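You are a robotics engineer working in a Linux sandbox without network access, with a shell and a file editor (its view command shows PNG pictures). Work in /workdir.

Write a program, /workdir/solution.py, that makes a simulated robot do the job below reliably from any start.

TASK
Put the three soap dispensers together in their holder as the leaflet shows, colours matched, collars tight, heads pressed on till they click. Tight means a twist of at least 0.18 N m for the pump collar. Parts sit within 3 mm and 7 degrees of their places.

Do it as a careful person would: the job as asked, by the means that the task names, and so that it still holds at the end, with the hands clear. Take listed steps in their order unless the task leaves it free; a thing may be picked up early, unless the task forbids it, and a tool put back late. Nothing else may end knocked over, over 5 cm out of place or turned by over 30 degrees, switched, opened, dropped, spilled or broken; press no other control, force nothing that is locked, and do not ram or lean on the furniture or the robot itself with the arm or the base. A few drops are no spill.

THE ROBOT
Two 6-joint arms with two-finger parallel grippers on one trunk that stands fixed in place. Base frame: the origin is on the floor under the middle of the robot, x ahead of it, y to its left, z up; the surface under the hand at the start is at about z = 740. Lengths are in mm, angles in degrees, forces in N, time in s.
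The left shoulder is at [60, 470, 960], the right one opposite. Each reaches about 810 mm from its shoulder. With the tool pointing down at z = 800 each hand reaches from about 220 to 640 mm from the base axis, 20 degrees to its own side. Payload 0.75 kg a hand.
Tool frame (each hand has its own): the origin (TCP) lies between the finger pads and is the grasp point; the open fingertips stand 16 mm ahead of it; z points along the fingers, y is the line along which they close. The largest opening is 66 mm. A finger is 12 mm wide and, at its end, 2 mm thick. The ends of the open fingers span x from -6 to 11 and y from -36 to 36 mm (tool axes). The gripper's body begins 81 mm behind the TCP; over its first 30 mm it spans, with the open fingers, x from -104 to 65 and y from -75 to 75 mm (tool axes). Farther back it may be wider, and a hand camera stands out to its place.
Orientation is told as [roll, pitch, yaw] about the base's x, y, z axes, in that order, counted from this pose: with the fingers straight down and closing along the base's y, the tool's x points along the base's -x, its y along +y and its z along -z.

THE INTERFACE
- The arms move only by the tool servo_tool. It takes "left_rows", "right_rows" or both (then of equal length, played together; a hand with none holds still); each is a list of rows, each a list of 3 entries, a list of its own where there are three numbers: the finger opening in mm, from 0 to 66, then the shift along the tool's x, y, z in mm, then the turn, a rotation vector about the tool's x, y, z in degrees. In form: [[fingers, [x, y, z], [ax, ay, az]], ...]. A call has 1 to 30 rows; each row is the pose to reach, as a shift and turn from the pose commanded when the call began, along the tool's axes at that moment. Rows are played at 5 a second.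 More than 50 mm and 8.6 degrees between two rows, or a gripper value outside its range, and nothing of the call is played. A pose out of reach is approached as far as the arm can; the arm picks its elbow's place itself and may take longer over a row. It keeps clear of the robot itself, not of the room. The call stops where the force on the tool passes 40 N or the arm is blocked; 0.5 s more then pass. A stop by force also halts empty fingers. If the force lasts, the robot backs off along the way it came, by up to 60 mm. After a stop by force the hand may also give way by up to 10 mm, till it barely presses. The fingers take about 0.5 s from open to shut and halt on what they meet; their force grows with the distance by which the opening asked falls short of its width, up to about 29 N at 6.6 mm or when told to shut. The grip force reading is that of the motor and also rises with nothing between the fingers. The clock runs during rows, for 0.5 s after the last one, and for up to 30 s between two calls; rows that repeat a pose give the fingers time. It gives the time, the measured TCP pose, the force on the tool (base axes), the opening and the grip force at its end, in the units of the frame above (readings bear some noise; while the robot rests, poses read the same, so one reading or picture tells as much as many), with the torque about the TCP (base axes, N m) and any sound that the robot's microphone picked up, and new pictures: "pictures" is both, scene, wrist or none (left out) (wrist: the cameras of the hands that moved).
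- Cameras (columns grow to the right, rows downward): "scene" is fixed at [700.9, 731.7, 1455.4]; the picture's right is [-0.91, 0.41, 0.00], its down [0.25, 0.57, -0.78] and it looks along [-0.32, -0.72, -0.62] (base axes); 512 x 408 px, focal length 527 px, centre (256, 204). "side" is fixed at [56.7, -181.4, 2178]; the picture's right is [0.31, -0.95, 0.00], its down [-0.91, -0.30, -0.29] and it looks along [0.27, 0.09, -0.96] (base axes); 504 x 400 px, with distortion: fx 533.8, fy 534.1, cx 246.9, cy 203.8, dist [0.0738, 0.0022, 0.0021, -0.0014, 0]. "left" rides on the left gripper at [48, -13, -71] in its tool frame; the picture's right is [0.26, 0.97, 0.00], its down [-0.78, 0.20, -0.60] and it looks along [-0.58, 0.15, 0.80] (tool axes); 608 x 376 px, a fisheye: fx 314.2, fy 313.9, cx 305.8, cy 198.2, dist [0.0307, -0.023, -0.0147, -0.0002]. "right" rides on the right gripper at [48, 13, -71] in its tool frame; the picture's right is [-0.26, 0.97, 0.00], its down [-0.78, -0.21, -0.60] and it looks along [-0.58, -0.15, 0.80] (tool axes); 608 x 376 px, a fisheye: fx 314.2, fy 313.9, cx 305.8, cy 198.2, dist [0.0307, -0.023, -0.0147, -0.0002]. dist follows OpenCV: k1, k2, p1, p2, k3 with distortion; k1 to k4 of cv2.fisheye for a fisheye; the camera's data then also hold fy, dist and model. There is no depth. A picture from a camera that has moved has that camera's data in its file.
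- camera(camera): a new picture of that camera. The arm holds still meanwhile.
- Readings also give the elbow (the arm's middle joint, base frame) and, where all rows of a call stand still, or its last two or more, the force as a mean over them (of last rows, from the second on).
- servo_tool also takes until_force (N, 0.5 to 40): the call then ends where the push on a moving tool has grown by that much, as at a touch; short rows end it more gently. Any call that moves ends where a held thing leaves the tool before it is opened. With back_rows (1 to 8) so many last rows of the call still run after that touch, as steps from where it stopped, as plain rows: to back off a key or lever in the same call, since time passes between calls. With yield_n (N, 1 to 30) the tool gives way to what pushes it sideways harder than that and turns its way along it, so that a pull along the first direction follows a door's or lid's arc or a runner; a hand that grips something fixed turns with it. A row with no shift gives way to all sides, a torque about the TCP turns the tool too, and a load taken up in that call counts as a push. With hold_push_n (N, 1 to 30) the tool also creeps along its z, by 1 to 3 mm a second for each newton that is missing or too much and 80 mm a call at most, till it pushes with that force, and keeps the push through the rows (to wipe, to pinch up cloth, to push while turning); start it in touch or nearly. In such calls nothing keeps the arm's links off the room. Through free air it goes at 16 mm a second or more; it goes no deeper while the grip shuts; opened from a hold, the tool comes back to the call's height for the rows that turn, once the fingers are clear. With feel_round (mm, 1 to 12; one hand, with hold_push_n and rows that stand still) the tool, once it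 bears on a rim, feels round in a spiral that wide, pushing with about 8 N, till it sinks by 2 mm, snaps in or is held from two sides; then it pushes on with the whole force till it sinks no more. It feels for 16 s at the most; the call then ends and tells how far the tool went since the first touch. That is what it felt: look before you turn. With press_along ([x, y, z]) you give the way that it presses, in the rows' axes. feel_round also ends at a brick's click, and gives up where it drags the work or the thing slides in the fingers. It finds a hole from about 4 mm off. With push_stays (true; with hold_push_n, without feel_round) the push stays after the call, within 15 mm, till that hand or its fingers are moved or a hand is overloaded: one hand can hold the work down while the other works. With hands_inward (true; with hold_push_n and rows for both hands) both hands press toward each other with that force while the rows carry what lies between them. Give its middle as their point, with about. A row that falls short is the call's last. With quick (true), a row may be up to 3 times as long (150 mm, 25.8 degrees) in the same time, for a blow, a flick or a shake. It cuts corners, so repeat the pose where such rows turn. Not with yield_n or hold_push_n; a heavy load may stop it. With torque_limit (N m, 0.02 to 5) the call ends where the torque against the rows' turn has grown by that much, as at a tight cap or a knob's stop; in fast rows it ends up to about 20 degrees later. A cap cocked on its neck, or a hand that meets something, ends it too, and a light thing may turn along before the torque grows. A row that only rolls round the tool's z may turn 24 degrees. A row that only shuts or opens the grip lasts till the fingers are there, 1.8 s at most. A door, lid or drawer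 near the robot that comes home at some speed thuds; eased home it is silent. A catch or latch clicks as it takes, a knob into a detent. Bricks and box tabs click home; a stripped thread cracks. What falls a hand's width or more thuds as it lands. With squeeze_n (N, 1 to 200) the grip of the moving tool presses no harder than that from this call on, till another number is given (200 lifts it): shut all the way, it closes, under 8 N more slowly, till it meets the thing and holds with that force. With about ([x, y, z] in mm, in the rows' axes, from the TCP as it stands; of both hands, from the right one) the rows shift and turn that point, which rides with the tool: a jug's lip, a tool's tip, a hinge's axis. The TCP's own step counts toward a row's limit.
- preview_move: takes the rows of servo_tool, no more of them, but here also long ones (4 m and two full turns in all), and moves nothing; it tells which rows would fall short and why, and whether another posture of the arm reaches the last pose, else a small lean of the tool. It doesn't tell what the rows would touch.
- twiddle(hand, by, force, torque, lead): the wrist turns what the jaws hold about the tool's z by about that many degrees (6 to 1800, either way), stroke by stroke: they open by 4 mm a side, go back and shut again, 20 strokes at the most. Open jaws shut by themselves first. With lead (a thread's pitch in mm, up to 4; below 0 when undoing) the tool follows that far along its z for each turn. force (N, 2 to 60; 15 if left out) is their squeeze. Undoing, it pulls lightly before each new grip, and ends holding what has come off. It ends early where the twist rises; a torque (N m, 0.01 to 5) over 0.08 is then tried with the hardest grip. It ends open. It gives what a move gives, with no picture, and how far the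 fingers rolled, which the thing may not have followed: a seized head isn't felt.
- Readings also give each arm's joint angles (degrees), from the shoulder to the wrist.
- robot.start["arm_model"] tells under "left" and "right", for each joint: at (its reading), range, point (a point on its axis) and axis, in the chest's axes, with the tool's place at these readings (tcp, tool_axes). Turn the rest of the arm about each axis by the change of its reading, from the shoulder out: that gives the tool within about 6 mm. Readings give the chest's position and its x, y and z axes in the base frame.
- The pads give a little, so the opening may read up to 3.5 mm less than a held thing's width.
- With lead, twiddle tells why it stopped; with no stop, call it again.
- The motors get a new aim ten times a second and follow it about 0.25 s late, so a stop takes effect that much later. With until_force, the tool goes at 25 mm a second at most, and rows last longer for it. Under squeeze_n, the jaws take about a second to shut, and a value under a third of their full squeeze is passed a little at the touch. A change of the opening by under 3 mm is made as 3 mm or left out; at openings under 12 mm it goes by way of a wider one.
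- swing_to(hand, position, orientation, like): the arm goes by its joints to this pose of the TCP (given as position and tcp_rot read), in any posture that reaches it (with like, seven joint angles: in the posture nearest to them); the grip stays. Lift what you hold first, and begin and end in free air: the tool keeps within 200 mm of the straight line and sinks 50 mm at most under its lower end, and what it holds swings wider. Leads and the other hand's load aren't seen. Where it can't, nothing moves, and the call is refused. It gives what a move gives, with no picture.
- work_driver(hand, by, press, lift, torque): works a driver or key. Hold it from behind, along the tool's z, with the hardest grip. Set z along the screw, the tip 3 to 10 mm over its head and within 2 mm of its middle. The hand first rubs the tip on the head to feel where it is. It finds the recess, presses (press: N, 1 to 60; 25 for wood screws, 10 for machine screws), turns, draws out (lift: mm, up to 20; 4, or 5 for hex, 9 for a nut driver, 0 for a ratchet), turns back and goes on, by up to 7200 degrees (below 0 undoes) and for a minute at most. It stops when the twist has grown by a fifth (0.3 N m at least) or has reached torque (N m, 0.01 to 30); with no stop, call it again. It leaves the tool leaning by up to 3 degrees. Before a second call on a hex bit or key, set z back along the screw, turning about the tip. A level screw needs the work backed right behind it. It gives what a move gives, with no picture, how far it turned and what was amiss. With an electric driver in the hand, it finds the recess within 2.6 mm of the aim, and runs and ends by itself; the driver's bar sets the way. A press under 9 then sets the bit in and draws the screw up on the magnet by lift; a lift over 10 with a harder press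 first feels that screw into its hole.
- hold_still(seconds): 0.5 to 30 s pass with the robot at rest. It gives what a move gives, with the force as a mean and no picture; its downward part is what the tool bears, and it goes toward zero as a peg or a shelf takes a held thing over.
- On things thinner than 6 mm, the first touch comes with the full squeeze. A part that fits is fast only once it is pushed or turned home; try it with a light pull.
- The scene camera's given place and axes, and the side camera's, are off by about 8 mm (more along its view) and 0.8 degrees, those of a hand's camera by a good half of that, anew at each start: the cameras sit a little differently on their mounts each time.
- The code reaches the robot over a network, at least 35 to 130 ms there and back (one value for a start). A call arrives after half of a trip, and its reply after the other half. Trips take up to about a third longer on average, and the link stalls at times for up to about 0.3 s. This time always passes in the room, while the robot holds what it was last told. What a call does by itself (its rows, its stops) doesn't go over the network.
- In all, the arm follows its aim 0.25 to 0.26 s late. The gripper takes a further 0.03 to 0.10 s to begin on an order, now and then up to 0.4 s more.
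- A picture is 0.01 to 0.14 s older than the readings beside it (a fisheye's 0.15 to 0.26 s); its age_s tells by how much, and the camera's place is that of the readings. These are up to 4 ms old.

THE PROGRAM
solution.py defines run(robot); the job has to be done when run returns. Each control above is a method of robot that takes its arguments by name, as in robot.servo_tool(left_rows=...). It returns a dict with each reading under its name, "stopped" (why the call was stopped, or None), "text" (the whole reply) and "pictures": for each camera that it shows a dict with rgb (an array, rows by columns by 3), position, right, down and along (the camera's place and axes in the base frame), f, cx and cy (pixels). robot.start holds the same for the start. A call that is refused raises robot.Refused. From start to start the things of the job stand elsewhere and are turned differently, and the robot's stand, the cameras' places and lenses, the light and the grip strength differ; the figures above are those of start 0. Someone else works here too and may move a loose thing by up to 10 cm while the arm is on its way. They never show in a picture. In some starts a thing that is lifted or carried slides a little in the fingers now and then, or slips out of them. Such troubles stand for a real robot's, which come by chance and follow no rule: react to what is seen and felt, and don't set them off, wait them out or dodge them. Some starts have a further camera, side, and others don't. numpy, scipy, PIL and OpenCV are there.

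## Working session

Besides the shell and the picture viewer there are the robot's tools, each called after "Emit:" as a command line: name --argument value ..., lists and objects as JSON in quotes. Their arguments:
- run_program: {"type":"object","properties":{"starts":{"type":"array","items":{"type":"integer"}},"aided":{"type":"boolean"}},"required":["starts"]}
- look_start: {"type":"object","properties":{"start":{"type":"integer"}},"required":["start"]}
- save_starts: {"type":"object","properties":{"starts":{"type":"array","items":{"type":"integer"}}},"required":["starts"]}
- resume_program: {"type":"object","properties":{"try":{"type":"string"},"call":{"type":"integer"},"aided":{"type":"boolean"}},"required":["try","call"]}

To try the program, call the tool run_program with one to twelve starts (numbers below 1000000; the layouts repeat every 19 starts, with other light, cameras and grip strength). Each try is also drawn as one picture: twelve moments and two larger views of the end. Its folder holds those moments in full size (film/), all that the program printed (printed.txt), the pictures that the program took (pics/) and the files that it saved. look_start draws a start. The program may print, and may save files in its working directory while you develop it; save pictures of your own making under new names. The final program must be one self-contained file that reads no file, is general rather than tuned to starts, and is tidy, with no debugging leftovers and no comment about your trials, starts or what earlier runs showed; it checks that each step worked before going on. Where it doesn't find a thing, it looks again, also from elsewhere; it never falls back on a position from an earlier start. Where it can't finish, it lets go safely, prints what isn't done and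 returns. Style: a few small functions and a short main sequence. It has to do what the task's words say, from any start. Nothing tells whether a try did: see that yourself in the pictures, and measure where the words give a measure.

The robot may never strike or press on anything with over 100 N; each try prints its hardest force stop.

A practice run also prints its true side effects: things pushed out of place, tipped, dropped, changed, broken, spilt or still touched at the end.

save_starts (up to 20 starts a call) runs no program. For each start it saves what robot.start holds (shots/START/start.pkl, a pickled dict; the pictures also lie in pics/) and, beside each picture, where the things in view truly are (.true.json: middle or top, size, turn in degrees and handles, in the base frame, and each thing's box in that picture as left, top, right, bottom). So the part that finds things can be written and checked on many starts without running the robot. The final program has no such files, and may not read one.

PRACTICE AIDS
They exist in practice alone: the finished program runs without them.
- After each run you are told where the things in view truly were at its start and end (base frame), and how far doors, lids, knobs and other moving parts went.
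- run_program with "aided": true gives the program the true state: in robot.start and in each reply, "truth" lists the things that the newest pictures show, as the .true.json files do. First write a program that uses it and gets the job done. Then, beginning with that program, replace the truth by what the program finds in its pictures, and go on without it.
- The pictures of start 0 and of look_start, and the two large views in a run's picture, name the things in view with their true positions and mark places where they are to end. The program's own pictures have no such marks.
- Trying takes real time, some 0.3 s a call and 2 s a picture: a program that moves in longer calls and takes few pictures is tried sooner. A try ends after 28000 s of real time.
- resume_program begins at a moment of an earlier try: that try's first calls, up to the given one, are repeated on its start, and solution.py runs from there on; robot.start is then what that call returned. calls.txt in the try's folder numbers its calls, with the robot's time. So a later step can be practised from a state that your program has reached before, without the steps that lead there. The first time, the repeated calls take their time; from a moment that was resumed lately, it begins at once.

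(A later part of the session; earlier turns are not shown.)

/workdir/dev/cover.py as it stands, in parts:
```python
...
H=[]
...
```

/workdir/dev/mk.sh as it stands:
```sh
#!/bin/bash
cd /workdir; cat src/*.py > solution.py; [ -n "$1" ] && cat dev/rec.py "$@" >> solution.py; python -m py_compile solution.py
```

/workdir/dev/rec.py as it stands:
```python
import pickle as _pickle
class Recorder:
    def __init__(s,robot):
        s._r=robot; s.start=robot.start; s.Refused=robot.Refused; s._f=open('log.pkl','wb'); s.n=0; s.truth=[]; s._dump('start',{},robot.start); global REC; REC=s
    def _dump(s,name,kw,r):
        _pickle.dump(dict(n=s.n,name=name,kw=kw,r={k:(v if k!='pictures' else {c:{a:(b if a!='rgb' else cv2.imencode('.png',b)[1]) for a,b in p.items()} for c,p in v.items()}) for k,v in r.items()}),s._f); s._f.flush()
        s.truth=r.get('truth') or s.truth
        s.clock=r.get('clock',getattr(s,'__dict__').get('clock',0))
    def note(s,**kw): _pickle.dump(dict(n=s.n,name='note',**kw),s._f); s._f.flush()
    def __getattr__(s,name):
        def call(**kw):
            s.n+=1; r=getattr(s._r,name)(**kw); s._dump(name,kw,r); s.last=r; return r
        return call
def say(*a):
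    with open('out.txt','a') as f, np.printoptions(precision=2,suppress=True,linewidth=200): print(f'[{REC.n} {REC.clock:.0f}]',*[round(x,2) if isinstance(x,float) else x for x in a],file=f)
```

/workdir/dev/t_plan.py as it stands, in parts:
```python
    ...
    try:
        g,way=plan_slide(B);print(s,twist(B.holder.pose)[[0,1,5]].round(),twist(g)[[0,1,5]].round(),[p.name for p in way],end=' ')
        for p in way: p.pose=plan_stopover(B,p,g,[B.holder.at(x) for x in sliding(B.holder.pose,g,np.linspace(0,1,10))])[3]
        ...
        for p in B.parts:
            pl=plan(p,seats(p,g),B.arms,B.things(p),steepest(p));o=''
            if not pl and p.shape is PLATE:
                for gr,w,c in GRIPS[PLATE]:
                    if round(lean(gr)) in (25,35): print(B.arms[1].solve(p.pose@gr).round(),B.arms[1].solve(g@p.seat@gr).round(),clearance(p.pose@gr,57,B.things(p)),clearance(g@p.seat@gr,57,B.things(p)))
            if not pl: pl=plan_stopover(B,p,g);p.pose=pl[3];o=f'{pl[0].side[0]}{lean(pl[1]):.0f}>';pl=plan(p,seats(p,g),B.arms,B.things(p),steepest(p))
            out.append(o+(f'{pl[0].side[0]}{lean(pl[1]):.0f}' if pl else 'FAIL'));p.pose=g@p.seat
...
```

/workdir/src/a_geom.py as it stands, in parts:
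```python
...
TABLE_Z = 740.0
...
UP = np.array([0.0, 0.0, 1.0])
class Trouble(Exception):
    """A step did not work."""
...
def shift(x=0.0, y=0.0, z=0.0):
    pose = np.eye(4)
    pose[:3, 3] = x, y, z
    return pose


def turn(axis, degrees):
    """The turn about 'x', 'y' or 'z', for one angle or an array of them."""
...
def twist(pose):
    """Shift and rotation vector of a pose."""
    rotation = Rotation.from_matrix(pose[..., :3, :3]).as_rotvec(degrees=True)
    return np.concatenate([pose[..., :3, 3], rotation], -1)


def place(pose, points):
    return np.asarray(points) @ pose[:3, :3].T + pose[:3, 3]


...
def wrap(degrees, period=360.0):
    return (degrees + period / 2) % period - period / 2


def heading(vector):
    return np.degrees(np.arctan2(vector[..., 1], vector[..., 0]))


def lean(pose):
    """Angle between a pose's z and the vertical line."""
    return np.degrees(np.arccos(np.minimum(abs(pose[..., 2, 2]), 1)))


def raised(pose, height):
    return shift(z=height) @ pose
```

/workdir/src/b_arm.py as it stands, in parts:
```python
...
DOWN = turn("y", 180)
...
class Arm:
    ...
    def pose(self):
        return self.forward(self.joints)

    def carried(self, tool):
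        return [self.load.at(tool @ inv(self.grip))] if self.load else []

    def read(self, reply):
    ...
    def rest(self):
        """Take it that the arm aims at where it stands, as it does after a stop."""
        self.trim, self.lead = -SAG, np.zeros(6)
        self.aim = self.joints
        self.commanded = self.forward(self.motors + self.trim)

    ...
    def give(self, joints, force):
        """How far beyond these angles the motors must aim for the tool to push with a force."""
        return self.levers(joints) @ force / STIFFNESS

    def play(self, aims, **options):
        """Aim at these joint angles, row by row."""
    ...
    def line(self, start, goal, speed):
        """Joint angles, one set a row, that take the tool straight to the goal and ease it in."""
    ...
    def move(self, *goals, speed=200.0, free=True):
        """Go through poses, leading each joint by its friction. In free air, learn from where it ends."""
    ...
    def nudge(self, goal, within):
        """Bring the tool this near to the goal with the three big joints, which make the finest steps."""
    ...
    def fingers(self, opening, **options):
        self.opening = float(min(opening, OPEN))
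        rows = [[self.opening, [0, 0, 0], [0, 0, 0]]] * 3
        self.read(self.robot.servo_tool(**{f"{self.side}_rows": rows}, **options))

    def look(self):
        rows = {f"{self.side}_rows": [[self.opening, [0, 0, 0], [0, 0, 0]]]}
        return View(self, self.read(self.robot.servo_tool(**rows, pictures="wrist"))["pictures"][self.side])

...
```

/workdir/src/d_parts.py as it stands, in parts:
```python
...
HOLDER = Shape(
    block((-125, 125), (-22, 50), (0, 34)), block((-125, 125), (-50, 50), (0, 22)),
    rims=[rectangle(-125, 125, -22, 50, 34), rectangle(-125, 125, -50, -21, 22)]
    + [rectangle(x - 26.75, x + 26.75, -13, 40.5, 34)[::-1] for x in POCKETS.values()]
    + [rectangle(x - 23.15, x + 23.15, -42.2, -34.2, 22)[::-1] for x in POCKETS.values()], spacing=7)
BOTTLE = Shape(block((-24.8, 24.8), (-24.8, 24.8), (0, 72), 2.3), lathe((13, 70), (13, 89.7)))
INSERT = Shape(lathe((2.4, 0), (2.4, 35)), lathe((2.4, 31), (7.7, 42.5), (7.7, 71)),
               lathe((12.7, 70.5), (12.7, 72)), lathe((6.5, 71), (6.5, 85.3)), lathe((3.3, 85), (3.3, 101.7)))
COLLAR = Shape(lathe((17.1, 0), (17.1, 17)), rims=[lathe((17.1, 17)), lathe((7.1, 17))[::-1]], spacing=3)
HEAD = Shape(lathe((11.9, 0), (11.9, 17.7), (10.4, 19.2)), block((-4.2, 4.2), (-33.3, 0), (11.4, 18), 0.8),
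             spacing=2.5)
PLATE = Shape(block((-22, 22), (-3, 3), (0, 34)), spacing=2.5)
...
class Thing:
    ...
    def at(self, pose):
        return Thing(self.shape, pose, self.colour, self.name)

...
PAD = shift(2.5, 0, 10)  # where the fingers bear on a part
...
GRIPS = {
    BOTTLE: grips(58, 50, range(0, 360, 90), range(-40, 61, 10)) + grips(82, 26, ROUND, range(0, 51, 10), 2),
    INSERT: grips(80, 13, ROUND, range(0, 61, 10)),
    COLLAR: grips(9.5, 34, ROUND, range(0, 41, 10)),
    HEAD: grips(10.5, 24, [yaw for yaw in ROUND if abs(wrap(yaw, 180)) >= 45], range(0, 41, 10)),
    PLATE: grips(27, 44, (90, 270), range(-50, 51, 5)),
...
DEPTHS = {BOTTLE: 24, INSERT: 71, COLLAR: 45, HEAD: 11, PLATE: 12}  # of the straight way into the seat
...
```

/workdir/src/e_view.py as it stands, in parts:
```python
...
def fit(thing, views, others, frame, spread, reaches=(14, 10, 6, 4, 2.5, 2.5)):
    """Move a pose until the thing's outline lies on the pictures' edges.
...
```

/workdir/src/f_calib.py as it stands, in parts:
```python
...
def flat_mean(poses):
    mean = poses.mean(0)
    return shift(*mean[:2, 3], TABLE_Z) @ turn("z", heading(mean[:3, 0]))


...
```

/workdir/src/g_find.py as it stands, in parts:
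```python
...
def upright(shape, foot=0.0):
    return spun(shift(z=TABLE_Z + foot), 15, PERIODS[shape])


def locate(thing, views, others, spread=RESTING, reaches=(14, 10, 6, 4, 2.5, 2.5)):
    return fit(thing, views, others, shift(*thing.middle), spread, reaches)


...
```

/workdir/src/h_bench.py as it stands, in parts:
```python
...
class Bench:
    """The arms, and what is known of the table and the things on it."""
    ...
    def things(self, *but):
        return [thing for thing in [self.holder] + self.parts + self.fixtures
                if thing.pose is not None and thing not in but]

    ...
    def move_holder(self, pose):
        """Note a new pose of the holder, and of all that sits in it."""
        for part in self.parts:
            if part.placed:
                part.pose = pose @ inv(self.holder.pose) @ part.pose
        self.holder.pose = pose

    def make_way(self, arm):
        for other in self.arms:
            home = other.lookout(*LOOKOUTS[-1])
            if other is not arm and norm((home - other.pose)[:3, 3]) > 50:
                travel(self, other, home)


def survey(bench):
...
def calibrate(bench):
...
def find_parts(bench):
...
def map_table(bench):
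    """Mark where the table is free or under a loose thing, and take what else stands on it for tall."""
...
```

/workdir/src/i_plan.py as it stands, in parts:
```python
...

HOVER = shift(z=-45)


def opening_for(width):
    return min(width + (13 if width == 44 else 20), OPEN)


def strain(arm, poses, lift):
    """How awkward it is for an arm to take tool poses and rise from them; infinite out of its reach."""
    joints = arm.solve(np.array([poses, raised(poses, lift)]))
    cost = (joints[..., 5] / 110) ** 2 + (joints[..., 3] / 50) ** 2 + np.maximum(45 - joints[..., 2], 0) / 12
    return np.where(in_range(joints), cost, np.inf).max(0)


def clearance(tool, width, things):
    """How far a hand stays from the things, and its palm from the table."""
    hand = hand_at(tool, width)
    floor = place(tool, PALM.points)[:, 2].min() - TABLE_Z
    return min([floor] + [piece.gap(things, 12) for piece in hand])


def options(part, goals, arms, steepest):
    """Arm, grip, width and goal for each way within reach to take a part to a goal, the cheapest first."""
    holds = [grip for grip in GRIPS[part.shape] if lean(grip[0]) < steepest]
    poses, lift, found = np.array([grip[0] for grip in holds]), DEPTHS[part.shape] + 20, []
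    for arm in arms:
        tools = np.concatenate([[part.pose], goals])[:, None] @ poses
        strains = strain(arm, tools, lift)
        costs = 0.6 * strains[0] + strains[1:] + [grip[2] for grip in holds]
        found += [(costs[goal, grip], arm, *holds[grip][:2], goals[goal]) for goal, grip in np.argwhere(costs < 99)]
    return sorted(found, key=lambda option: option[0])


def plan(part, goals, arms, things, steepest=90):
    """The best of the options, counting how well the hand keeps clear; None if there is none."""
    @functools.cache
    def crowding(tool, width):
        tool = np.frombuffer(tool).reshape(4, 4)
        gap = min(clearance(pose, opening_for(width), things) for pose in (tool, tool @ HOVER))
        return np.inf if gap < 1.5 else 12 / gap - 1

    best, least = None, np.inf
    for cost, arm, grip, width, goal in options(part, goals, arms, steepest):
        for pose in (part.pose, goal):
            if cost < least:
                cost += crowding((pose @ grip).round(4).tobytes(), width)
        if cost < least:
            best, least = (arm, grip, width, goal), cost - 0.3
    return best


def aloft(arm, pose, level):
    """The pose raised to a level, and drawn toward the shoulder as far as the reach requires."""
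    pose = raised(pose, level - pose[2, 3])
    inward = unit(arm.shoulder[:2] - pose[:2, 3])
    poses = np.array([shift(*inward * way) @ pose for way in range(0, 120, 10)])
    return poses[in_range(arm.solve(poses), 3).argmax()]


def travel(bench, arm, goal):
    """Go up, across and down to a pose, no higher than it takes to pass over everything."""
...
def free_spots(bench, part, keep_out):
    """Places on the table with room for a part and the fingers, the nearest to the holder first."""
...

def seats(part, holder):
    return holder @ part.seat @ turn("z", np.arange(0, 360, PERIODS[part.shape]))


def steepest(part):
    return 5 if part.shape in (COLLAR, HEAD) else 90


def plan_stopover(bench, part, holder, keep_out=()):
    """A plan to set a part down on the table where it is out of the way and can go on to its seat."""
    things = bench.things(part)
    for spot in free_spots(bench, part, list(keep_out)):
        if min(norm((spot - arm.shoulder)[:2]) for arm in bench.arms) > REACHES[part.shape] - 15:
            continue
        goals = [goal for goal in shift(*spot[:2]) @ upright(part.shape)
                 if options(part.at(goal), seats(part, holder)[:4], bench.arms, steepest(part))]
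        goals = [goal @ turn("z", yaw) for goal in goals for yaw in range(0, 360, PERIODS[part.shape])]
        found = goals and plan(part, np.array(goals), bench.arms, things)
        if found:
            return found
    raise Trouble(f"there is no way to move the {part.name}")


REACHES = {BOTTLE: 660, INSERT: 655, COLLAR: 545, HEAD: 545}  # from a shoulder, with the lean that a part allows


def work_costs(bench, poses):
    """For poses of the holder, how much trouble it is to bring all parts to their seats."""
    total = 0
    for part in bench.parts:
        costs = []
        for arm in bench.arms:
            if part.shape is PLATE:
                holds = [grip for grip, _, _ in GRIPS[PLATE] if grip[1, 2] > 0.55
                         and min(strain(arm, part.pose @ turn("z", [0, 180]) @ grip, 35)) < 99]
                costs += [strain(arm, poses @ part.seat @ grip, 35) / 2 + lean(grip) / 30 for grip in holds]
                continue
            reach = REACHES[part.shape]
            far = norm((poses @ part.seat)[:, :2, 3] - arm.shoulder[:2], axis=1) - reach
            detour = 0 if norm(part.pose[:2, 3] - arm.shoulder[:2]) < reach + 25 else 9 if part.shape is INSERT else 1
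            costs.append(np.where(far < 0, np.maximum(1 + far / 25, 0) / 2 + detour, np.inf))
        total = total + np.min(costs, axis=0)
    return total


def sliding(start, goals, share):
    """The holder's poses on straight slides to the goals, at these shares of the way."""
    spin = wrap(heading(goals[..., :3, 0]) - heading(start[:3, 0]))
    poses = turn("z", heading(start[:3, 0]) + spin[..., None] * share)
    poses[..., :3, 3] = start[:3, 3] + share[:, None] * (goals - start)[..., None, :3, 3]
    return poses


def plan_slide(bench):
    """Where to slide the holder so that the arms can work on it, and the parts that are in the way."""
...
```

```bash
cd /workdir && python - <<'E'
s=open('/workdir/src/i_plan.py').read()
s=s.replace("def options(part, goals, arms, steepest):","def options(part, goals, arms):").replace("    holds = [grip for grip in GRIPS[part.shape] if lean(grip[0]) < steepest]\n","    holds = GRIPS[part.shape]\n")
s=s.replace(", steepest=90):","):").replace("goals, arms, steepest)","goals, arms)").replace(", steepest(part))",")")
a=s.index("def steepest");b=s.index("def plan_stopover");s=s[:a]+s[b:]
s=s.replace("REACHES[part.shape] - 15","UPRIGHT_REACH")
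a=s.index("REACHES = ");b=s.index("def sliding")
s=s[:a]+'''def work_costs(bench, poses):
    """For poses of the holder, how much trouble it is to bring all parts to their seats and screw the collars on."""
    total = 0
    for part in bench.parts:
        goals, costs = poses @ part.seat, [np.full(len(poses), 30.0 if part.shape in (INSERT, PLATE) else 4.0)]
        spans = [norm(goals[:, :2, 3] - arm.shoulder[:2], axis=1) for arm in bench.arms]
        for arm, span in zip(bench.arms, spans):
            if part.shape is PLATE:
                holds = [grip for grip, _, _ in GRIPS[PLATE] if grip[1, 2] > 0.55
                         and min(strain(arm, part.pose @ turn("z", [0, 180]) @ grip, 35)) < 99]
                costs += [strain(arm, goals @ grip, 35) / 2 + lean(grip) / 30 for grip in holds]
            elif norm(part.pose[:2, 3] - arm.shoulder[:2]) < 700:
                costs.append(np.where(span < 660, (np.maximum(span - 520, 0) / 100) ** 2, np.inf))
        total = total + np.min(costs, axis=0)
        if part.shape is COLLAR:
            total[np.min(spans, axis=0) > UPRIGHT_REACH] = np.inf
    return total


'''+s[b:]
s=s.replace("HOVER = shift(z=-45)\n","HOVER = shift(z=-45)\nUPRIGHT_REACH = 545.0  # from a shoulder, with the tool pointing straight down\n")
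open('/workdir/src/i_plan.py','w').write(s)
E
sed -i 's/,steepest(p))/)/g' dev/t_plan.py; python dev/t_plan.py 2>&1 | cut -c1-250
```

```text
0 [421. -76. -88.] [295. -20. -90.] ['collar (orange)', 'pump head (orange)', 'pump head (green)'] l0 l0 r20 r10 r0 r0 r10 r10 r0 r10 l0 r0 l25 l35 l25 2 s
1 [ 500. -125.   78.] [370. -80. 170.] ['pump head (green)'] l40 l20 l10 r0 r0 r0 r0 r0 r0 r20 l20 r0 l35 l25 l25 2 s
2 [410. -69. -92.] [295. -20. -90.] ['pump head (orange)', 'pump head (blue)'] l10 l0 l20 r10 r0 r0 r10 r10 r0 r10 r0 l20 l25 l35 l35 2 s
3 [ 502.  -61. -172.] [295. -20. -90.] ['collar (green)', 'pump head (green)'] l0 l20 l20 r10 r0 r0 r10 r0 r0 r10 r0 r0 l25 l35 l35 2 s
4 [472.  11. -93.] [295.   0. -90.] ['collar (blue)'] l30 l0 l10 r20 r0 r0 r10 r40 l20 r20 r0 r0 l25 l35 l35 2 s
5 [412. -72.  -1.] [310. -20. -90.] ['collar (green)'] r40 l0 l20 r10 r0 r0 r10 l10 r0 r10 r0 r0 l25 l35 l35 2 s
6 [ 509.  -95. -119.] [370. -80. 170.] [] l40 l20 l10 r0 r0 r0 r0 r0 r0 r0 r0 r0 l35 l25 l25 2 s
7 [ 347. -103.  -79.] [ 347. -103.  -79.] [] [-28.  71.  31.  -3. 113.  -6.] [-56.  nan  nan  nan  nan  nan] 6.797293007450062 -28.104653383664107
[-28.  58.  54.  -2.  94.  -5.] [-59.  nan  nan  nan  nan  nan] 6.7972930074501186 -25.770374622472772
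[-31.  29. 111.  14.  15. -21.] [-75.  nan  nan  nan  nan  nan] 7.0858799639718555 7.43122864832462
[ -31.   28.  119.  108.    6. -115.] [-78.  nan  nan  nan  nan  nan] 7.085879963971799 7.028647577510462
[-31.  28. 120. 116.   6.  56.] [-78.  nan  nan  nan  nan  nan] 6.797293007450058 6.738720315300693
[-31.  29. 112.  15.  14. 158.] [-75.  nan  nan  nan  nan  nan] 6.797293007450115 -4.356664510783602
[-28.  56.  56.  -3.  93. 174.] [-59.  nan  nan  nan  nan  nan] 7.085879963971802 -26.88856296845813
[-28.  68.  35.  -3. 111. 174.] [-57.  nan  nan  nan  nan  nan] 7.085879963971859 -26.37369124909071
[-34.  nan  nan  nan  nan  nan] [-59.  nan  nan  nan  nan  nan] 10.061085162942327 -28.104653383664147
[-34.  61.  48.  -5.  96. -12.] [-61.  nan  nan  nan  nan  nan] 10.191941519457906 -25.7703746224728
[-40.  31. 108.  23.  19. -39.] [-75.  nan  nan  nan  nan  nan] 9.43122864832462 7.43122864832462
[-41.  30. 115.  82.  11. -98.] [-78.  nan  nan  nan  nan  nan] 9.028647577510462 7.028647577510462
[-42.  30. 116.  87.  11.  77.] [-78.  nan  nan  nan  nan  nan] 10.061085162942327 6.738720315300689
[-40.  31. 109.  25.  18. 140.] [-75.  nan  nan  nan  nan  nan] 10.191941519457906 -4.356664510783531
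[-35.  59.  50.  -5.  95. 168.] [-61.  nan  nan  nan  nan  nan] 9.43122864832462 -26.88856296845816
[-34.  74.  24.  -8. 116. 167.] [-59.  nan  nan  nan  nan  nan] 9.028647577510462 -26.3736912490908
l0 r20 l50 r0 r0 r0 r0 r0 r0 r0 r0 r10 l25 l0>FAIL l0>FAIL 1 s
8 [ 415. -134. -105.] [ 370. -120.  180.] ['collar (green)'] r10 l30 l20 r0 r0 r0 r0 r0 r10 r0 r0 r0 l35 l25 l25 2 s
9 [454. -17. -88.] [295.   0. -90.] ['collar (blue)', 'pump head (orange)', 'pump head (green)'] l0 l0 l20 r20 r0 r0 l0 r20 r0 l0 l0 r0 l35 l35 l35 2 s
10 [458. -46. -92.] [295. -20. -90.] ['bottle (orange)', 'collar (orange)'] l0 l10 r30 r10 r0 r0 r10 r0 r0 r10 r0 r0 l25 l25 l25 2 s
11 [ 509.   85. -112.] [ 400.  160. -100.] ['bottle (orange)'] [-31.  39.  97. -13.  77. -15.] [-38.  52.  68. -15.  92. -24.] -28.411162493539067 -28.10465338366411
[-33.  32. 105. -11.  66. -17.] [-39.  45.  78. -12.  79. -25.] -23.161524310664998 -25.7703746224728
[ -48.   15.  140.   72.   16. -108.] [-53.  25. 118.  44.  25. -81.] 7.0830212541265 7.43122864832462
[ -53.   17.  145.  109.   25. -149.] [ -57.   25.  123.   78.   25. -117.] 7.0830212541265 7.028647577510462
[-54.  17. 146. 110.  26.  29.] [-57.  25. 124.  79.  25.  61.] 6.794434297604759 6.738720315300746
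[-49.  15. 141.  75.  16.  68.] [-53.  25. 119.  45.  24.  97.] 6.794434297604759 -4.3566645107835456
[-33.  32. 106. -11.  66. 163.] [-39.  44.  79. -12.  79. 155.] -8.482019286919893 -26.88856296845816
[-31.  38.  98. -13.  77. 164.] [-38.  51.  69. -15.  91. 156.] -31.346353169543207 -26.37369124909075
l0 l0 l0 l50 r50 r30 r0>l30 l30 r10>l30 r0>l20 r0>l10 r30>l20 l20 l5>FAIL l25 4 s
12 [489.  23. -88.] [295. -20. -90.] ['bottle (blue)'] l0 l10 l20 r10 r0 r0 r10 r0 r0 r10 r30 there is no way to move the pump head (blue) 8 s
13 [356. -34.  99.] [ 385. -120.  180.] ['pump head (blue)'] r20 l30 l30 r0 r0 r0 r30 r0 r0 r0 r0 r0 l40 l25 l25 2 s
14 [482.  20. -85.] [295.   0. -90.] ['pump head (blue)'] l30 l20 r40 r20 r0 r0 r10 r0 r0 r10 r20 r0 l25 l35 l35 1 s
15 [432.  74. 174.] [310. -20. -90.] ['bottle (blue)', 'collar (green)', 'pump head (green)'] l0 l0 l20 r10 r0 r0 l40 r10 r30 r10 l0 r10 l25 l35 l35 2 s
16 [ 464. -107.  -15.] [295. -20. -90.] ['collar (green)'] l20 l0 l20 r10 r0 r0 r10 r0 r0 r10 r0 r0 l25 l25 l25 2 s
17 [417. -82. -55.] [295. -20. -90.] [] l0 l30 l30 r10 r0 r0 r10 r0 r0 r40 r0 r0 l25 l35 l25 2 s
18 [498. -95. 122.] [370. -80. 170.] ['pump head (orange)', 'pump head (green)'] l40 l20 l10 r0 r0 r0 r0 r0 r0 r10 l20 r0 l35 l25 l25 2 s
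```

```bash
cd /workdir && python - <<'E'
s=open('/workdir/src/i_plan.py').read()
a=s.index("def plan(part");b=s.index("def aloft")
s=s[:a]+'''def planner(bench, part):
    """A function that picks the best of the options, counting how well the hand keeps clear, or None."""
    @functools.cache
    def crowding(tool, width):
        tool = np.frombuffer(tool).reshape(4, 4)
        gap = min(clearance(pose, opening_for(width), bench.things(part)) for pose in (tool, tool @ HOVER))
        return np.inf if gap < 1.5 else 12 / gap - 1

    def plan(start, goals):
        best, least = None, np.inf
        for cost, arm, grip, width, goal in options(part.at(start), goals, bench.arms):
            for pose in (goal, start):
                if cost < least:
                    cost += crowding((pose @ grip).round(4).tobytes(), width)
            if cost < least:
                best, least = (arm, grip, width, goal), cost - 0.3
        return best

    return plan


'''+s[b:]
a=s.index("    things = bench.things(part)\n    for spot");b=s.index("        if found:")
s=s[:a]+'''    plan = planner(bench, part)
    for spot in free_spots(bench, part, list(keep_out)):
        if min(norm((spot - arm.shoulder)[:2]) for arm in bench.arms) > UPRIGHT_REACH + 40:
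            continue
        goals = [goal for goal in shift(*spot[:2]) @ upright(part.shape)
                 if options(part, alike(part, goal), bench.arms) and plan(goal, alike(part, holder @ part.seat))]
        found = goals and plan(part.pose, np.concatenate([alike(part, goal) for goal in goals]))
'''+s[b:]
s=s.replace('''def seats(part, holder):
    return holder @ part.seat @ turn''','''def alike(part, pose):
    """The poses that are as good as this one, by the part's symmetry."""
    return pose @ turn''')
s=s.replace('''                holds = [grip for grip, _, _ in GRIPS[PLATE] if grip[1, 2] > 0.55
                         and min(strain(arm, part.pose @ turn("z", [0, 180]) @ grip, 35)) < 99]
                costs += [strain(arm, goals @ grip, 35) / 2 + lean(grip) / 30 for grip in holds]
''','''                for grip in (grip for grip, _, _ in GRIPS[PLATE] if grip[1, 2] > (0.4 if grip[2, 0] < 0 else 0.55)):
                    detour = 4 * np.isinf(strain(arm, alike(part, part.pose) @ grip, 35)).all()
                    costs.append(strain(arm, goals @ grip, 35) / 2 + lean(grip) / 30 + detour)
''')
open('/workdir/src/i_plan.py','w').write(s)
s=open('/workdir/dev/t_plan.py').read()
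a=s.index("            if not pl and");b=s.index("            if not pl: ");s=s[:a]+s[b:]
s=s.replace("plan(p,seats(p,g),B.arms,B.things(p))","planner(B,p)(p.pose,alike(p,g@p.seat))").replace("[p.name for p in way]","len(way)")
open('/workdir/dev/t_plan.py','w').write(s)
E
python dev/t_plan.py 2>&1 | cut -c1-250
```

```text
0 [421. -76. -88.] [ 310.  -40. -100.] 3 l0 l10 r20 r10 r0 r0 r10 r10 r0 r10 l10 r0 l25 l25 l25 3 s
1 [ 500. -125.   78.] [370. -80. 170.] 1 l40 l20 l10 r0 r0 r0 r0 r0 r0 r20 l20 r0 l35 l25 l25 3 s
2 [410. -69. -92.] [295. -20. -90.] 2 l10 l0 l20 r10 r0 r0 r10 r10 r0 r10 r0 l20 l25 l35 l35 3 s
3 [ 502.  -61. -172.] [ 310.  -40. -100.] 2 l0 l20 l20 r10 r0 r0 r10 r0 r0 r10 r0 r0 l25 l35 l35 3 s
4 [472.  11. -93.] [295.   0. -90.] 1 l30 l0 l10 r20 r0 r0 r10 r40 l20 r20 r0 r0 l25 l35 l35 3 s
5 [412. -72.  -1.] [ 310.  -20. -100.] 1 r40 l0 l20 r10 r0 r0 r10 l0 r0 r10 r0 r0 l25 l35 l25 3 s
6 [ 509.  -95. -119.] [370. -80. 170.] 0 l40 l20 l10 r0 r0 r0 r0 r0 r0 r0 r0 r0 l35 l25 l25 2 s
7 [ 347. -103.  -79.] [ 310.  -40. -100.] 0 l0 r20 l20 r10 r0 r0 r10 r0 r0 r10 r0 r10 l25 l20 l25 2 s
8 [ 415. -134. -105.] [ 370. -120.  180.] 1 r10 l30 l20 r0 r0 r0 r0 r0 r10 r0 r0 r0 l35 l25 l25 3 s
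9 [454. -17. -88.] [295.   0. -90.] 3 l0 l0 l20 r20 r0 r0 l0 r20 r0 l0 l0 r0 l35 l35 l35 3 s
10 [458. -46. -92.] [ 310.  -40. -100.] 2 l0 l10 r30 r10 r0 r0 r10 r0 r0 r10 r0 r0 l25 l25 l25 3 s
11 [ 509.   85. -112.] [ 400.  140. -110.] 1 l0 l0 l0 l50 r40 r20 r0>l20 l30 r10>r20 r0>l10 r0>l10 r30>l20 l20 l15>l20 l25 6 s
12 [489.  23. -88.] [ 310.  -40. -100.] 1 l0 l10 l20 r10 r0 r0 r10 r0 r0 r10 r30 there is no way to move the pump head (blue) 7 s
13 [356. -34.  99.] [295.  20.  90.] 0 r20 l0 l0 r0 r0 r20 r30 r0 r20 r0 r0 r20 l10>r35 l25 l35 4 s
14 [482.  20. -85.] [295.   0. -90.] 1 l30 l20 r40 r20 r0 r0 r10 r0 r0 r10 r20 r0 l25 l35 l35 3 s
15 [432.  74. 174.] [ 325.  -40. -100.] 3 l0 l10 r0 r10 r0 r0 l40 r10 r30 r10 l10 r10 l25 l25 l25 3 s
16 [ 464. -107.  -15.] [ 310.  -40. -100.] 1 l20 l10 l20 r10 r0 r0 r10 l10 r0 r10 r10 r0 l25 l25 l25 3 s
17 [417. -82. -55.] [295. -20. -90.] 0 l0 l30 l30 r10 r0 r0 r10 r0 r0 r40 r0 r0 l25 l35 l25 3 s
18 [498. -95. 122.] [370. -80. 170.] 2 l40 l20 l10 r0 r0 r0 r0 r0 r0 r10 l20 r0 l35 l25 l25 3 s
```

```bash
cd /workdir && cat > src/j_skill.py <<'E'
# ---------------------------------------------------------------- handling

ENTRIES = {BOTTLE: 24, INSERT: 40, COLLAR: 15, HEAD: 11, PLATE: 12}  # how far over its seat a part meets the rim
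BEARERS = {INSERT: BOTTLE, COLLAR: INSERT, HEAD: COLLAR}


def recheck(bench, thing, view):
    """Correct a thing's pose from a close picture."""
    pose, share = locate(thing, [view], bench.things(thing))
    say("recheck", thing.name, twist(inv(thing.pose) @ pose), share)
    if share < 0.55:
        raise Trouble(f"the {thing.name} is not where it was")
    if thing is bench.holder:
        bench.move_holder(pose)
    thing.pose = pose


def check_grip(arm, view):
    """See how the part really sits between the fingers."""
    part = arm.load
    part.pose, share = fit(*arm.carried(view.tool), [view], [], view.tool @ PAD, (4, 1, 4, 2, 6, 4),
                           (20, 14, 10, 6, 4, 2.5, 2.5))
    say("grip", twist(inv(view.tool @ PAD) @ part.pose @ arm.grip @ PAD), share)
    if share < 0.4:
        raise Trouble(f"the {part.name} is not seen in the fingers")
    arm.grip = inv(part.pose) @ view.tool


def grasp(bench, thing, arm, grip, width):
    bench.make_way(arm)
    arm.opening = opening_for(width)
    travel(bench, arm, thing.pose @ grip @ HOVER)
    recheck(bench, thing, arm.look())
    arm.move(thing.pose @ grip @ HOVER, thing.pose @ grip, speed=80)
    arm.nudge(thing.pose @ grip, 1.2)
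    arm.fingers(0)
    say("grasp", thing.name, arm.side, lean(grip), twist(inv(thing.pose @ grip) @ arm.pose), arm.width)
    if abs(arm.width - width) > 5:
        raise Trouble(f"the fingers missed the {thing.name}")
    arm.load, arm.grip = thing, grip


def release(arm):
    arm.fingers(arm.width + 14)
    arm.load = None
    arm.move(arm.pose @ HOVER, speed=100)


def lower(arm, goal, entry):
    """Ease the held part into its place."""
    arm.move(raised(goal, entry + 3), speed=60)
    arm.nudge(raised(goal, entry + 3), 0.5)
    say("entry", (arm.pose - goal)[:3, 3], twist(inv(goal) @ arm.pose)[3:])
    for height in np.arange(entry - 1, -4, -3):
        arm.move(raised(goal, height), speed=30, free=False)
        say("  down", height, (arm.pose - goal)[:3, 3], arm.force, arm.sounds)
        if arm.pose[2, 3] - goal[2, 3] > height + 4:
            break


def carry(bench, part, arm, grip, width, goal, seat):
    grasp(bench, part, arm, grip, width)
    arm.move(raised(arm.pose, DEPTHS[part.shape] + 15 if part.shape in (INSERT, PLATE) else 15), speed=80)
    travel(bench, arm, raised(goal @ grip, DEPTHS[part.shape] + 20 if seat else 15))
    view = arm.look()
    check_grip(arm, view)
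    if seat:
        bearer = bench.part(BEARERS[part.shape], part.bay) if part.shape in BEARERS else bench.holder
        goal = inv(bench.holder.pose) @ goal
        recheck(bench, bearer, view)
        goal = bench.holder.pose @ goal
        if bearer is not bench.holder:
            goal[:2, 3] = bearer.pose[:2, 3]
    arm.move(raised(goal @ arm.grip, DEPTHS[part.shape] + 8 if seat else 10), speed=80)
    lower(arm, goal @ arm.grip, ENTRIES[part.shape] if seat else 0)
    part.pose, part.placed = arm.pose @ inv(arm.grip), seat


def slide_holder(bench, goal):
    """Take the holder by a partition and slide it toward the goal, as far as the arm gets."""
    holder, share = bench.holder, np.linspace(0, 1, 21)
    path, tries = sliding(holder.pose, goal, share), []
    for arm, (grip, width, cost) in itertools.product(bench.arms, GRIPS[HOLDER]):
        strains = strain(arm, path @ grip, 45)
        steps = sum(1 for _ in itertools.takewhile(
            lambda k: strains[k] < 99 and clearance(path[k] @ grip, width, bench.things(holder)) > 8, range(21)))
        tries.append((cost + strains[:steps].max(initial=0) - steps / 2, steps, arm, grip, width))
    _, steps, arm, grip, width = min(tries, key=lambda item: item[0])
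    grasp(bench, holder, arm, grip, width)
    target, extra = path[steps - 1] @ grip, np.zeros(6)
    target[2, 3] = arm.pose[2, 3]
    joints = arm.line(arm.pose, target, 60)
    arm.play([step + arm.give(step, 6 * UP) for step in joints])
    for _ in range(4):
        say("slid", steps, twist(inv(target) @ arm.pose), arm.force, arm.width)
        extra += joints[-1] - arm.joints
        arm.play(np.linspace(arm.aim, joints[-1] + extra + arm.give(joints[-1], 6 * UP), 6))
    arm.play(np.linspace(arm.aim, arm.joints, 4))
    bench.move_holder(flat_mean(np.array([arm.pose @ inv(grip)])))
    release(arm)
    travel(bench, arm, aloft(arm, arm.pose @ shift(40), TABLE_Z + 170))
    recheck(bench, holder, arm.look())


E
cat > dev/x_main.py <<'E'
def tell(bench,part):
    T=[t for t in REC.truth if part.name.split(' (')[0] in t['name']];H=[t for t in REC.truth if 'holder' in t['name']]
    if T and H:
        t=min(T,key=lambda t:norm(t['centre']-part.middle));h=shift(*H[0]['centre'][:2],740)@turn('z',H[0]['yaw'])
        say('TRUE',t['name'],place(inv(h),t['centre']),t['foot_top_z'],wrap(t['yaw']-H[0]['yaw']),t['tilt'])
def run(robot):
    robot=Recorder(robot);bench=Bench(robot)
    survey(bench);calibrate(bench);find_parts(bench);map_table(bench)
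    for _ in range(4):
        goal,way=plan_slide(bench);say('slide',twist(bench.holder.pose),twist(goal),[p.name for p in way],len(bench.fixtures))
        if np.allclose(goal,bench.holder.pose): break
        for p in way:
            pl=plan_stopover(bench,p,goal,[bench.holder.at(x) for x in sliding(bench.holder.pose,goal,np.linspace(0,1,10))])
            carry(bench,p,*pl,False);release(pl[0]);p.pose=pl[3];recheck(bench,p,pl[0].look())
        slide_holder(bench,goal)
    for p in bench.parts:
      try:
        pl=planner(bench,p)(p.pose,alike(p,bench.holder.pose@p.seat));arm=pl[0]
        carry(bench,p,*pl,True)
        if p.shape is HEAD:
            q=arm.joints
            for f in (5,10,15,20,25,30):
                arm.play([q+arm.give(q,-f*UP)]*2);say('press',f,arm.pose[:3,3],arm.force,arm.sounds,REC.last['text'][-150:] if f==30 else '')
                if arm.sounds: arm.sounds=[];break
        release(arm);v=arm.look();tell(bench,p)
        if p.shape is COLLAR:
            arm=min(bench.arms,key=lambda a:norm(a.shoulder-p.middle));bench.make_way(arm)
            T=shift(*p.pose[:3,3])@shift(z=9.5)@turn('z',heading(p.middle-arm.shoulder))@DOWN@shift(-1,0,-10);arm.opening=50
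            travel(bench,arm,T@HOVER);arm.move(T,speed=60);arm.nudge(T,.7)
            for k in range(2):
                r=arm.read(robot.twiddle(hand=arm.side,by=720,force=15,torque=.25,lead=3));say(r['text'][:330],twist(inv(T)@arm.pose));robot.camera(camera=arm.side);tell(bench,p)
            arm.rest();release(arm)
        p.pose=bench.holder.pose@p.seat
      except Trouble as e:
        say('TROUBLE',e);release(arm)
E
dev/mk.sh dev/x_main.py
```

```text
(no output)
```

Emit:
run_program --starts '[7]' --aided true

```text
start 7: the program crashed; ended at 797 s after 400 calls; force stops 0; side effects: ds sign rinse is still touched; picture: runs/008_start7/film.png
truly, at the start (base frame, mm): cream holder middle [347.0, -103.0, 757.0], turned -79.0 degrees; orange bottle middle [411.0, 340.0, 785.0], turned 54.0 degrees; pump insert middle [478.0, -346.0, 803.0], turned 96.0 degrees; orange name plate middle [426.0, 117.0, 761.0], turned -112.0 degrees; green bottle middle [543.0, -38.0, 785.0], turned -13.0 degrees; pump insert middle [482.0, -390.0, 803.0], turned 96.0 degrees; green name plate middle [475.0, 240.0, 761.0], turned -112.0 degrees; blue bottle middle [571.0, 129.0, 785.0], turned 34.0 degrees; pump insert middle [487.0, -435.0, 803.0], turned 96.0 degrees; blue name plate middle [450.0, 179.0, 761.0], turned -112.0 degrees; pump collar middle [506.0, -246.0, 748.0], turned -44.0 degrees; orange pump head middle [431.0, -525.0, 749.0], turned 91.0 degrees; pump collar middle [277.0, -464.0, 748.0], turned 99.0 degrees; green pump head middle [396.0, -301.0, 749.0], turned -31.0 degrees; pump collar middle [518.0, -124.0, 748.0], turned 109.0 degrees; blue pump head middle [593.0, -229.0, 749.0], turned -22.0 degrees
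truly, at the end (base frame, mm): cream holder middle [309.0, -35.0, 757.0], turned -99.0 degrees; orange bottle middle [336.0, 42.0, 795.0], turned -10.0 degrees; pump insert middle [337.0, 42.0, 821.0], turned 147.0 degrees; orange name plate middle [244.0, 61.0, 743.0], turned 86.0 degrees; green bottle middle [322.0, -36.0, 795.0], turned 171.0 degrees; pump insert middle [323.0, -37.0, 821.0], turned 146.0 degrees; green name plate middle [114.0, -7.0, 143.0], turned 124.0 degrees; blue bottle middle [310.0, -116.0, 795.0], turned -11.0 degrees; pump insert middle [310.0, -116.0, 821.0], turned 125.0 degrees; blue name plate middle [450.0, 173.0, 761.0], turned -112.0 degrees; pump collar middle [322.0, -36.0, 846.0], turned -10.0 degrees; orange pump head middle [323.0, 43.0, 880.0], turned -98.0 degrees; pump collar middle [310.0, -116.0, 845.0], turned -175.0 degrees; green pump head middle [263.0, -85.0, 772.0], turned 122.0 degrees; pump collar middle [337.0, 43.0, 849.0], turned 144.0 degrees; blue pump head middle [299.0, -68.0, 783.0], turned -145.0 degrees
Traceback (most recent call last):
  File "solution.py", line 1084, in run
    carry(bench,p,*pl,True)
    ~~~~~^^^^^^^^^^^^^^^^^^
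  File "solution.py", line 1008, in carry
    grasp(bench, part, arm, grip, width)
    ~~~~~^^^^^^^^^^^^^^^^^^^^^^^^^^^^^^^
  File "solution.py", line 979, in grasp
    recheck(bench, thing, arm.look())
    ~~~~~~~^^^^^^^^^^^^^^^^^^^^^^^^^^
  File "solution.py", line 958, in recheck
    raise Trouble(f"the {thing.name} is not where it was")
<run_path>.Trouble: the name plate (blue) is not where it was

During handling of the above exception, another exception occurred:

Traceback (most recent call last):
  File "solution.py", line 1100, in run
    say('TROUBLE',e);release(arm)
                     ~~~~~~~^^^^^
  File "solution.py", line 992, in release
    arm.move(arm.pose @ HOVER, speed=100)
    ~~~~~~~~^^^^^^^^^^^^^^^^^^^^^^^^^^^^^
  File "solution.py", line 214, in move
    legs = [self.line(start, goal, speed)[1:] for start, goal in zip((self.pose,) + goals, goals)]
            ~~~~~~~~~^^^^^^^^^^^^^^^^^^^^
  File "solution.py", line 200, in line
    raise Trouble(f"out of the {self.side} arm's reach")
<run_path>.Trouble: out of the left arm's reach
```

```bash
cd /workdir && sed -i 's/precision=2,suppress/precision=1,suppress/' dev/rec.py; cat > dev/o.sh <<'E'
#!/bin/bash
# compact view of out.txt
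sed -E 's/([0-9]\.[0-9])[0-9]+( |\])/\1\2/g; s/ +/ /g; s/\[ /[/g; s/ \]/]/g; s/ \[\]//' /workdir/runs/$1/out.txt
E
chmod +x dev/o.sh; dev/o.sh 008_start7 | awk '/down/ && $4>13 {next} /down/ && $1<"[228" && $4>0 {next} {print}' | cut -c1-420 | head -130
```

```text
[41 90] slide [348.7 -102.0 740. 0. 0. -79.0] [310. -40. 740. -0. -0. -100.] 4
[43 102] recheck holder [0.8 -0.3 0.1 0.0 -0.0 -0.0] 0.89
[51 110] grasp holder right 0.0 [0.7 -0.1 1.8 0.2 0.1 0.5] 28.2
[52 113] slid 21 [-9.5 -10.5 1.6 0.8 0. 1.1] [-4.1 -10.8 0.7] 28.2
[53 115] slid 21 [1.6 0.9 0.4 0.2 0.1 0.4] [-2.8 -7.8 -1.7] 28.2
[54 117] slid 21 [2.6 3.6 0.4 -0.2 -0.0 -0.2] [1.4 -2. -1.5] 28.2
[55 118] slid 21 [2.4 3.9 0.7 -0.4 -0.1 -0.5] [2.5 3.5 -2.3] 28.2
[61 127] recheck holder [-0.1 1.6 0.1 -0.0 -0.0 -0.0] 0.96
[61 127] slide [309.8 -35.7 740.1 -0.0 -0.0 -99.4] [309.8 -35.7 740.1 -0.0 -0.0 -99.4] 4
[64 139] recheck bottle (orange) [-1.0 2.0 -0.5 0.1 0.0 0.6] 1.0
[66 142] grasp bottle (orange) left 0.0 [0.7 -0.6 -0.5 -0.1 0.0 -0.4] 49.0
[69 148] grip [-0.4 0.1 -0.1 -0.0 0.9 0.1] 0.83
[69 148] recheck holder [-1.5 -0.2 -0.8 0.0 0.1 -0.1] 0.98
[77 155] entry [-0.2 0.5 26.9] [-0.1 0.1 -0.3]
[82 161] down 11 [0.3 -0.3 11.8] [-1.1 -0.3 2.8]
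[83 162] down 8 [0.6 -0.3 8.4] [-0.7 2.2 1.4]
[84 163] down 5 [0.5 -0.2 6.4] [0.6 0.3 2.6]
[85 164] down 2 [0.4 -0.4 4.0] [-0.4 1.5 1.7]
[86 165] down -1 [0.5 -0.6 0.6] [-0.7 1.3 2.]
[89 168] TRUE orange bottle [-79.2 14.7 55.] [750.0, 840.0] 90.0 0
[93 183] recheck bottle (green) [-0.2 0.9 -0.3 -0. 0.0 -1.9] 1.0
[96 187] grasp bottle (green) right 20.0 [1.9 1.7 0.9 -0.4 0.3 0.1] 49.0
[100 199] grip [-0.9 0.1 -0.7 0.2 -0.2 -0.0] 0.9
[100 199] recheck holder [0.2 0.0 0.3 -0.0 0.0 0.3] 0.94
[108 206] entry [0.0 0.1 25.5] [-0.0 -0.0 -0.1]
[117 215] down -1 [0.6 0.1 2.0] [0.2 0.8 0.]
[120 218] TRUE green bottle [-0.3 15.1 55.] [750.0, 840.0] -90.0 0
[124 232] recheck bottle (blue) [-0.3 0.6 -1.4 -0.0 -0.1 0.4] 1.0
[127 236] grasp bottle (blue) left 20.0 [-2.4 0.8 0.4 -0.1 -0.4 -0.4] 49.0
[130 243] grip [1.3 0.1 -0.5 -0.3 -0.0 -0.1] 0.92
[130 243] recheck holder [-0.8 -0.3 -0.1 -0. 0.0 0.4] 0.95
[138 250] entry [-0.4 -1.1 26.7] [0.0 0.0 0.1]
[147 259] down -1 [-0.2 -0.8 -1.1] [-1.3 0. 1.2]
[150 262] TRUE blue bottle [79.8 13.6 55.] [750.0, 840.0] 90.0 0
[154 275] recheck pump insert (orange) [-0.2 0.3 -0.0 -0. -0.0 -1.8] 1.0
[159 281] grasp pump insert (orange) right 10.0 [-1.6 0.9 -0.0 -0.1 0.0 0.2] 11.5
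[162 288] grip [1.6 0.1 -0.0 0.0 -0.6 -0.1] 0.76
[162 288] recheck bottle (orange) [1.7 1.4 -0.1 0.0 -0.0 -1.8] 0.84
[170 296] entry [-0.2 -0.3 42.4] [-0.0 -0.2 0.4]
[184 309] down 0 [-0.5 -0.2 0.6] [0.7 0.4 3.5]
[185 310] down -3 [0.2 0.9 0.4] [2.9 4. 9.8]
[188 315] TRUE pump insert [-80.2 14.6 81.] [770.0, 872.0] -112.0 0
[190 321] recheck pump insert (green) [-0.0 1.3 -0.0 0. -0.0 -1.0] 0.97
[193 325] grasp pump insert (green) right 0.0 [0.6 0.3 0.2 -0. -0.0 0.4] 11.5
[196 332] grip [-0.1 0.2 -0.1 0.0 -0.0 -0.0] 0.7
[196 332] recheck bottle (green) [0.2 -0.2 0.1 -0.0 -0.0 -1.4] 0.58
[202 338] entry [-0.3 0.1 41.6] [-0.1 0.1 0.1]
[216 352] down 0 [-0.5 -0.4 0.5] [-5.4 -7.9 1.4]
[217 353] down -3 [0.1 0.4 0.4] [1.4 2.2 10.4]
[220 357] TRUE pump insert [-1.0 13. 81.] [770.0, 872.0] -116.0 0
[222 363] recheck pump insert (blue) [-2.9 0.3 0.0 -0.0 -0.0 0.4] 0.97
[225 367] grasp pump insert (blue) right 0.0 [0.7 0.7 0.1 -0.0 0.1 -0.3] 11.5
[228 374] grip [-0.3 0.2 -0.2 0.0 -0.5 0.0] 0.76
[228 374] recheck bottle (blue) [0.1 0.3 -0.4 0.0 0.0 0.5] 1.0
[236 381] entry [-0.3 0.0 42.7] [-0.0 0.0 -0.2]
[246 391] down 12 [0.0 1.4 12.8] [-2.5 -1. 1.5]
[247 392] down 9 [0.1 -0.7 9.6] [1.2 1. 2.8]
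[248 393] down 6 [-0.7 -0.2 5.0] [0. 1.4 1.6]
[249 394] down 3 [-0.0 0.1 1.4] [-0.9 0.3 1.5]
[250 395] down 0 [0.5 0.2 0.8] [1.5 2.1 8.6]
[251 396] down -3 [0.4 0.1 0.7] [1.2 1. 11.3]
[254 400] TRUE pump insert [78.7 14.4 81.] [770.0, 872.0] -113.0 0
[256 405] recheck collar (orange) [-0.6 -0.0 0.0 -0. -0.0 0.4] 1.0
[258 408] grasp collar (orange) right 10.0 [-2.3 1.0 0.0 -0.3 -0.3 0.0] 32.6
[261 414] grip [-0.2 0.0 -0.2 0.3 -0.7 -0.4] 0.85
[261 414] recheck pump insert (orange) [-0.0 1.5 0.0 0. 0. 0.0] 0.35
[261 414] TROUBLE the pump insert (orange) is not where it was
[265 423] recheck collar (green) [-0.8 0.5 0.0 0. -0. -1.0] 1.0
[273 431] grasp collar (green) right 0.0 [0.8 -1.3 2.0 0.0 0.1 0.5] 32.6
[276 437] grip [-0.4 0.1 -2.7 0.1 -0.1 -0.2] 0.8
[276 437] recheck pump insert (green) [-0.1 -0.4 0.0 0. -0. -0.2] 0.2
[276 437] TROUBLE the pump insert (green) is not where it was
[280 447] recheck collar (blue) [-1.5 0.0 -0.3 0. 0.0 0.3] 1.0
[287 454] grasp collar (blue) right 0.0 [0.9 -0.3 0.4 0.1 -0.0 -0.0] 32.6
[290 461] grip [-1.5 0.0 -0.4 -0.2 -0.8 -0.] 0.74
[290 461] recheck pump insert (blue) [-0.0 0.9 0.0 0. -0. -0.6] 0.55
[298 468] entry [0.2 0.4 18.3] [-0.0 -0.2 0.0]
[300 470] down 11 [2.2 2.4 16.0] [1.3 2.4 9.]
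[303 475] TRUE pump collar [77.7 14.3 109.] [836.0, 862.0] -113.0 14
[306 566] clock: 566.1
left_position: [292.4, 496.5, 1003.0]
left_tcp_rot: [3.8, 2.6, 26.9]
left_wrist_force: [-1.8, -1.4, -1.5]
left_mean force: [-2.05, -1.17, -1.2]
left_torque: [-0.02, -0.02, 0.0]
left_gripper_width: 63.0
left_grasp_force: 0.1
left_joint angles: [-4.3, -20.0, 0.0, 121.6, -2.5, 82.4, 22.9]
left_elbow: [13.2, 466.1, 12 [1.0 -3.5 14.8 1.7 1.8 150.6]
[307 566] TRUE pump collar [80. 12.6 105.] [836.0, 853.0] -35.0 0
[308 623] clock: 622.6
left_position: [292.5, 496.5, 1003.0]
left_tcp_rot: [3.8, 2.6, 26.9]
left_wrist_force: [-1.4, -1.1, -1.3]
left_mean force: [-2.05, -0.85, -1.3]
left_torque: [0.02, 0.02, 0.0]
left_gripper_width: 63.0
left_grasp_force: 0.0
left_joint angles: [-4.3, -20.0, 0.0, 121.6, -2.5, 82.4, 22.9]
left_elbow: [13.2, 466.1, 1261 [5.2 -6.9 28.0 -0.5 3.0 76.4]
[309 623] TRUE pump collar [79.8 13.6 105.] [836.0, 853.0] -76.0 0
[314 635] recheck pump head (orange) [0.6 1.8 0.2 0. 0.0 -0.6] 0.96
[316 638] grasp pump head (orange) right 10.0 [-0.6 0.5 0.6 -0.0 0.1 0.3] 22.7
[320 651] grip [-0.5 0.1 -0.6 -0.7 1.9 -0.5] 0.93
[320 651] recheck collar (orange) [1.8 -4.3 -0.0 -0. -0. -0.2] 0.17
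[320 651] TROUBLE the collar (orange) is not where it was
[324 661] recheck pump head (green) [-1.8 -0.7 0.2 0. 0.0 0.0] 0.8
[327 665] grasp pump head (green) right 0.0 [-0.3 1.7 0.2 -0.1 0.2 0.0] 22.4
[330 672] grip [1.9 0.2 -1.4 0.3 -0.9 -4.9] 0.9
[330 672] recheck collar (green) [-0.2 0.0 0.0 0. 0. 0.0] 0.15
[330 672] TROUBLE the collar (green) is not where it was
[334 681] recheck pump head (blue) [-0.9 0.3 -0.1 -0.0 -0.0 -0.3] 0.94
[341 688] grasp pump head (blue) right 10.0 [-0.1 1.3 1.6 -0.3 0.2 0.0] 22.7
[344 695] grip [0.0 0.1 -1.7 -0.1 1.7 -1.6] 0.89
[344 695] recheck collar (blue) [1.7 -1.3 -0.0 0.0 -0. -1.1] 0.49
[344 695] TROUBLE the collar (blue) is not where it was
[349 709] recheck name plate (orange) [0.7 1.0 -0.1 0.0 0. 0.2] 0.88
[357 717] grasp name plate (orange) left 20.0 [-2.0 -2.4 -5.4 0.5 -0.8 0.3] 42.9
[361 731] grip [3.2 -0.0 2.8 0.0 -3.7 0.3] 0.45
[361 731] recheck holder [0.8 -1.7 -0.3 0.0 -0.1 -0.7] 0.65
[369 737] entry [-0.1 -1.0 15.6] [-0.3 0.0 -0.1]
[370 738] down 11 [0.7 -2.4 15.4] [-3.2 5.1 5.8]
[373 742] TRUE orange name plate [-84.6 -79.2 3.] [740.0, 746.0] -175.0 90
[376 754] recheck name plate (green) [-2.5 0.3 0.0 -0. -0.0 0.5] 0.61
[379 758] grasp name plate (green) left 25.0 [-1.7 -0.9 -1.4 0.2 -0.5 0.0] 42.9
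[383 771] grip [0.7 0.1 2.4 -0.2 -2.1 -0.7] 0.88
[383 771] recheck holder [-0.0 0.2 -0.9 0.1 -0.1 -0.0] 0.9
[391 778] entry [-0.8 -0.1 13.3] [-0.1 0.2 0.1]
[392 779] down 11 [0.2 -1.4 13.8] [-2.4 6.8 0.8]
[393 780] down 8 [0.9 -2.3 12.6] [-1. 2.3 3.]
```

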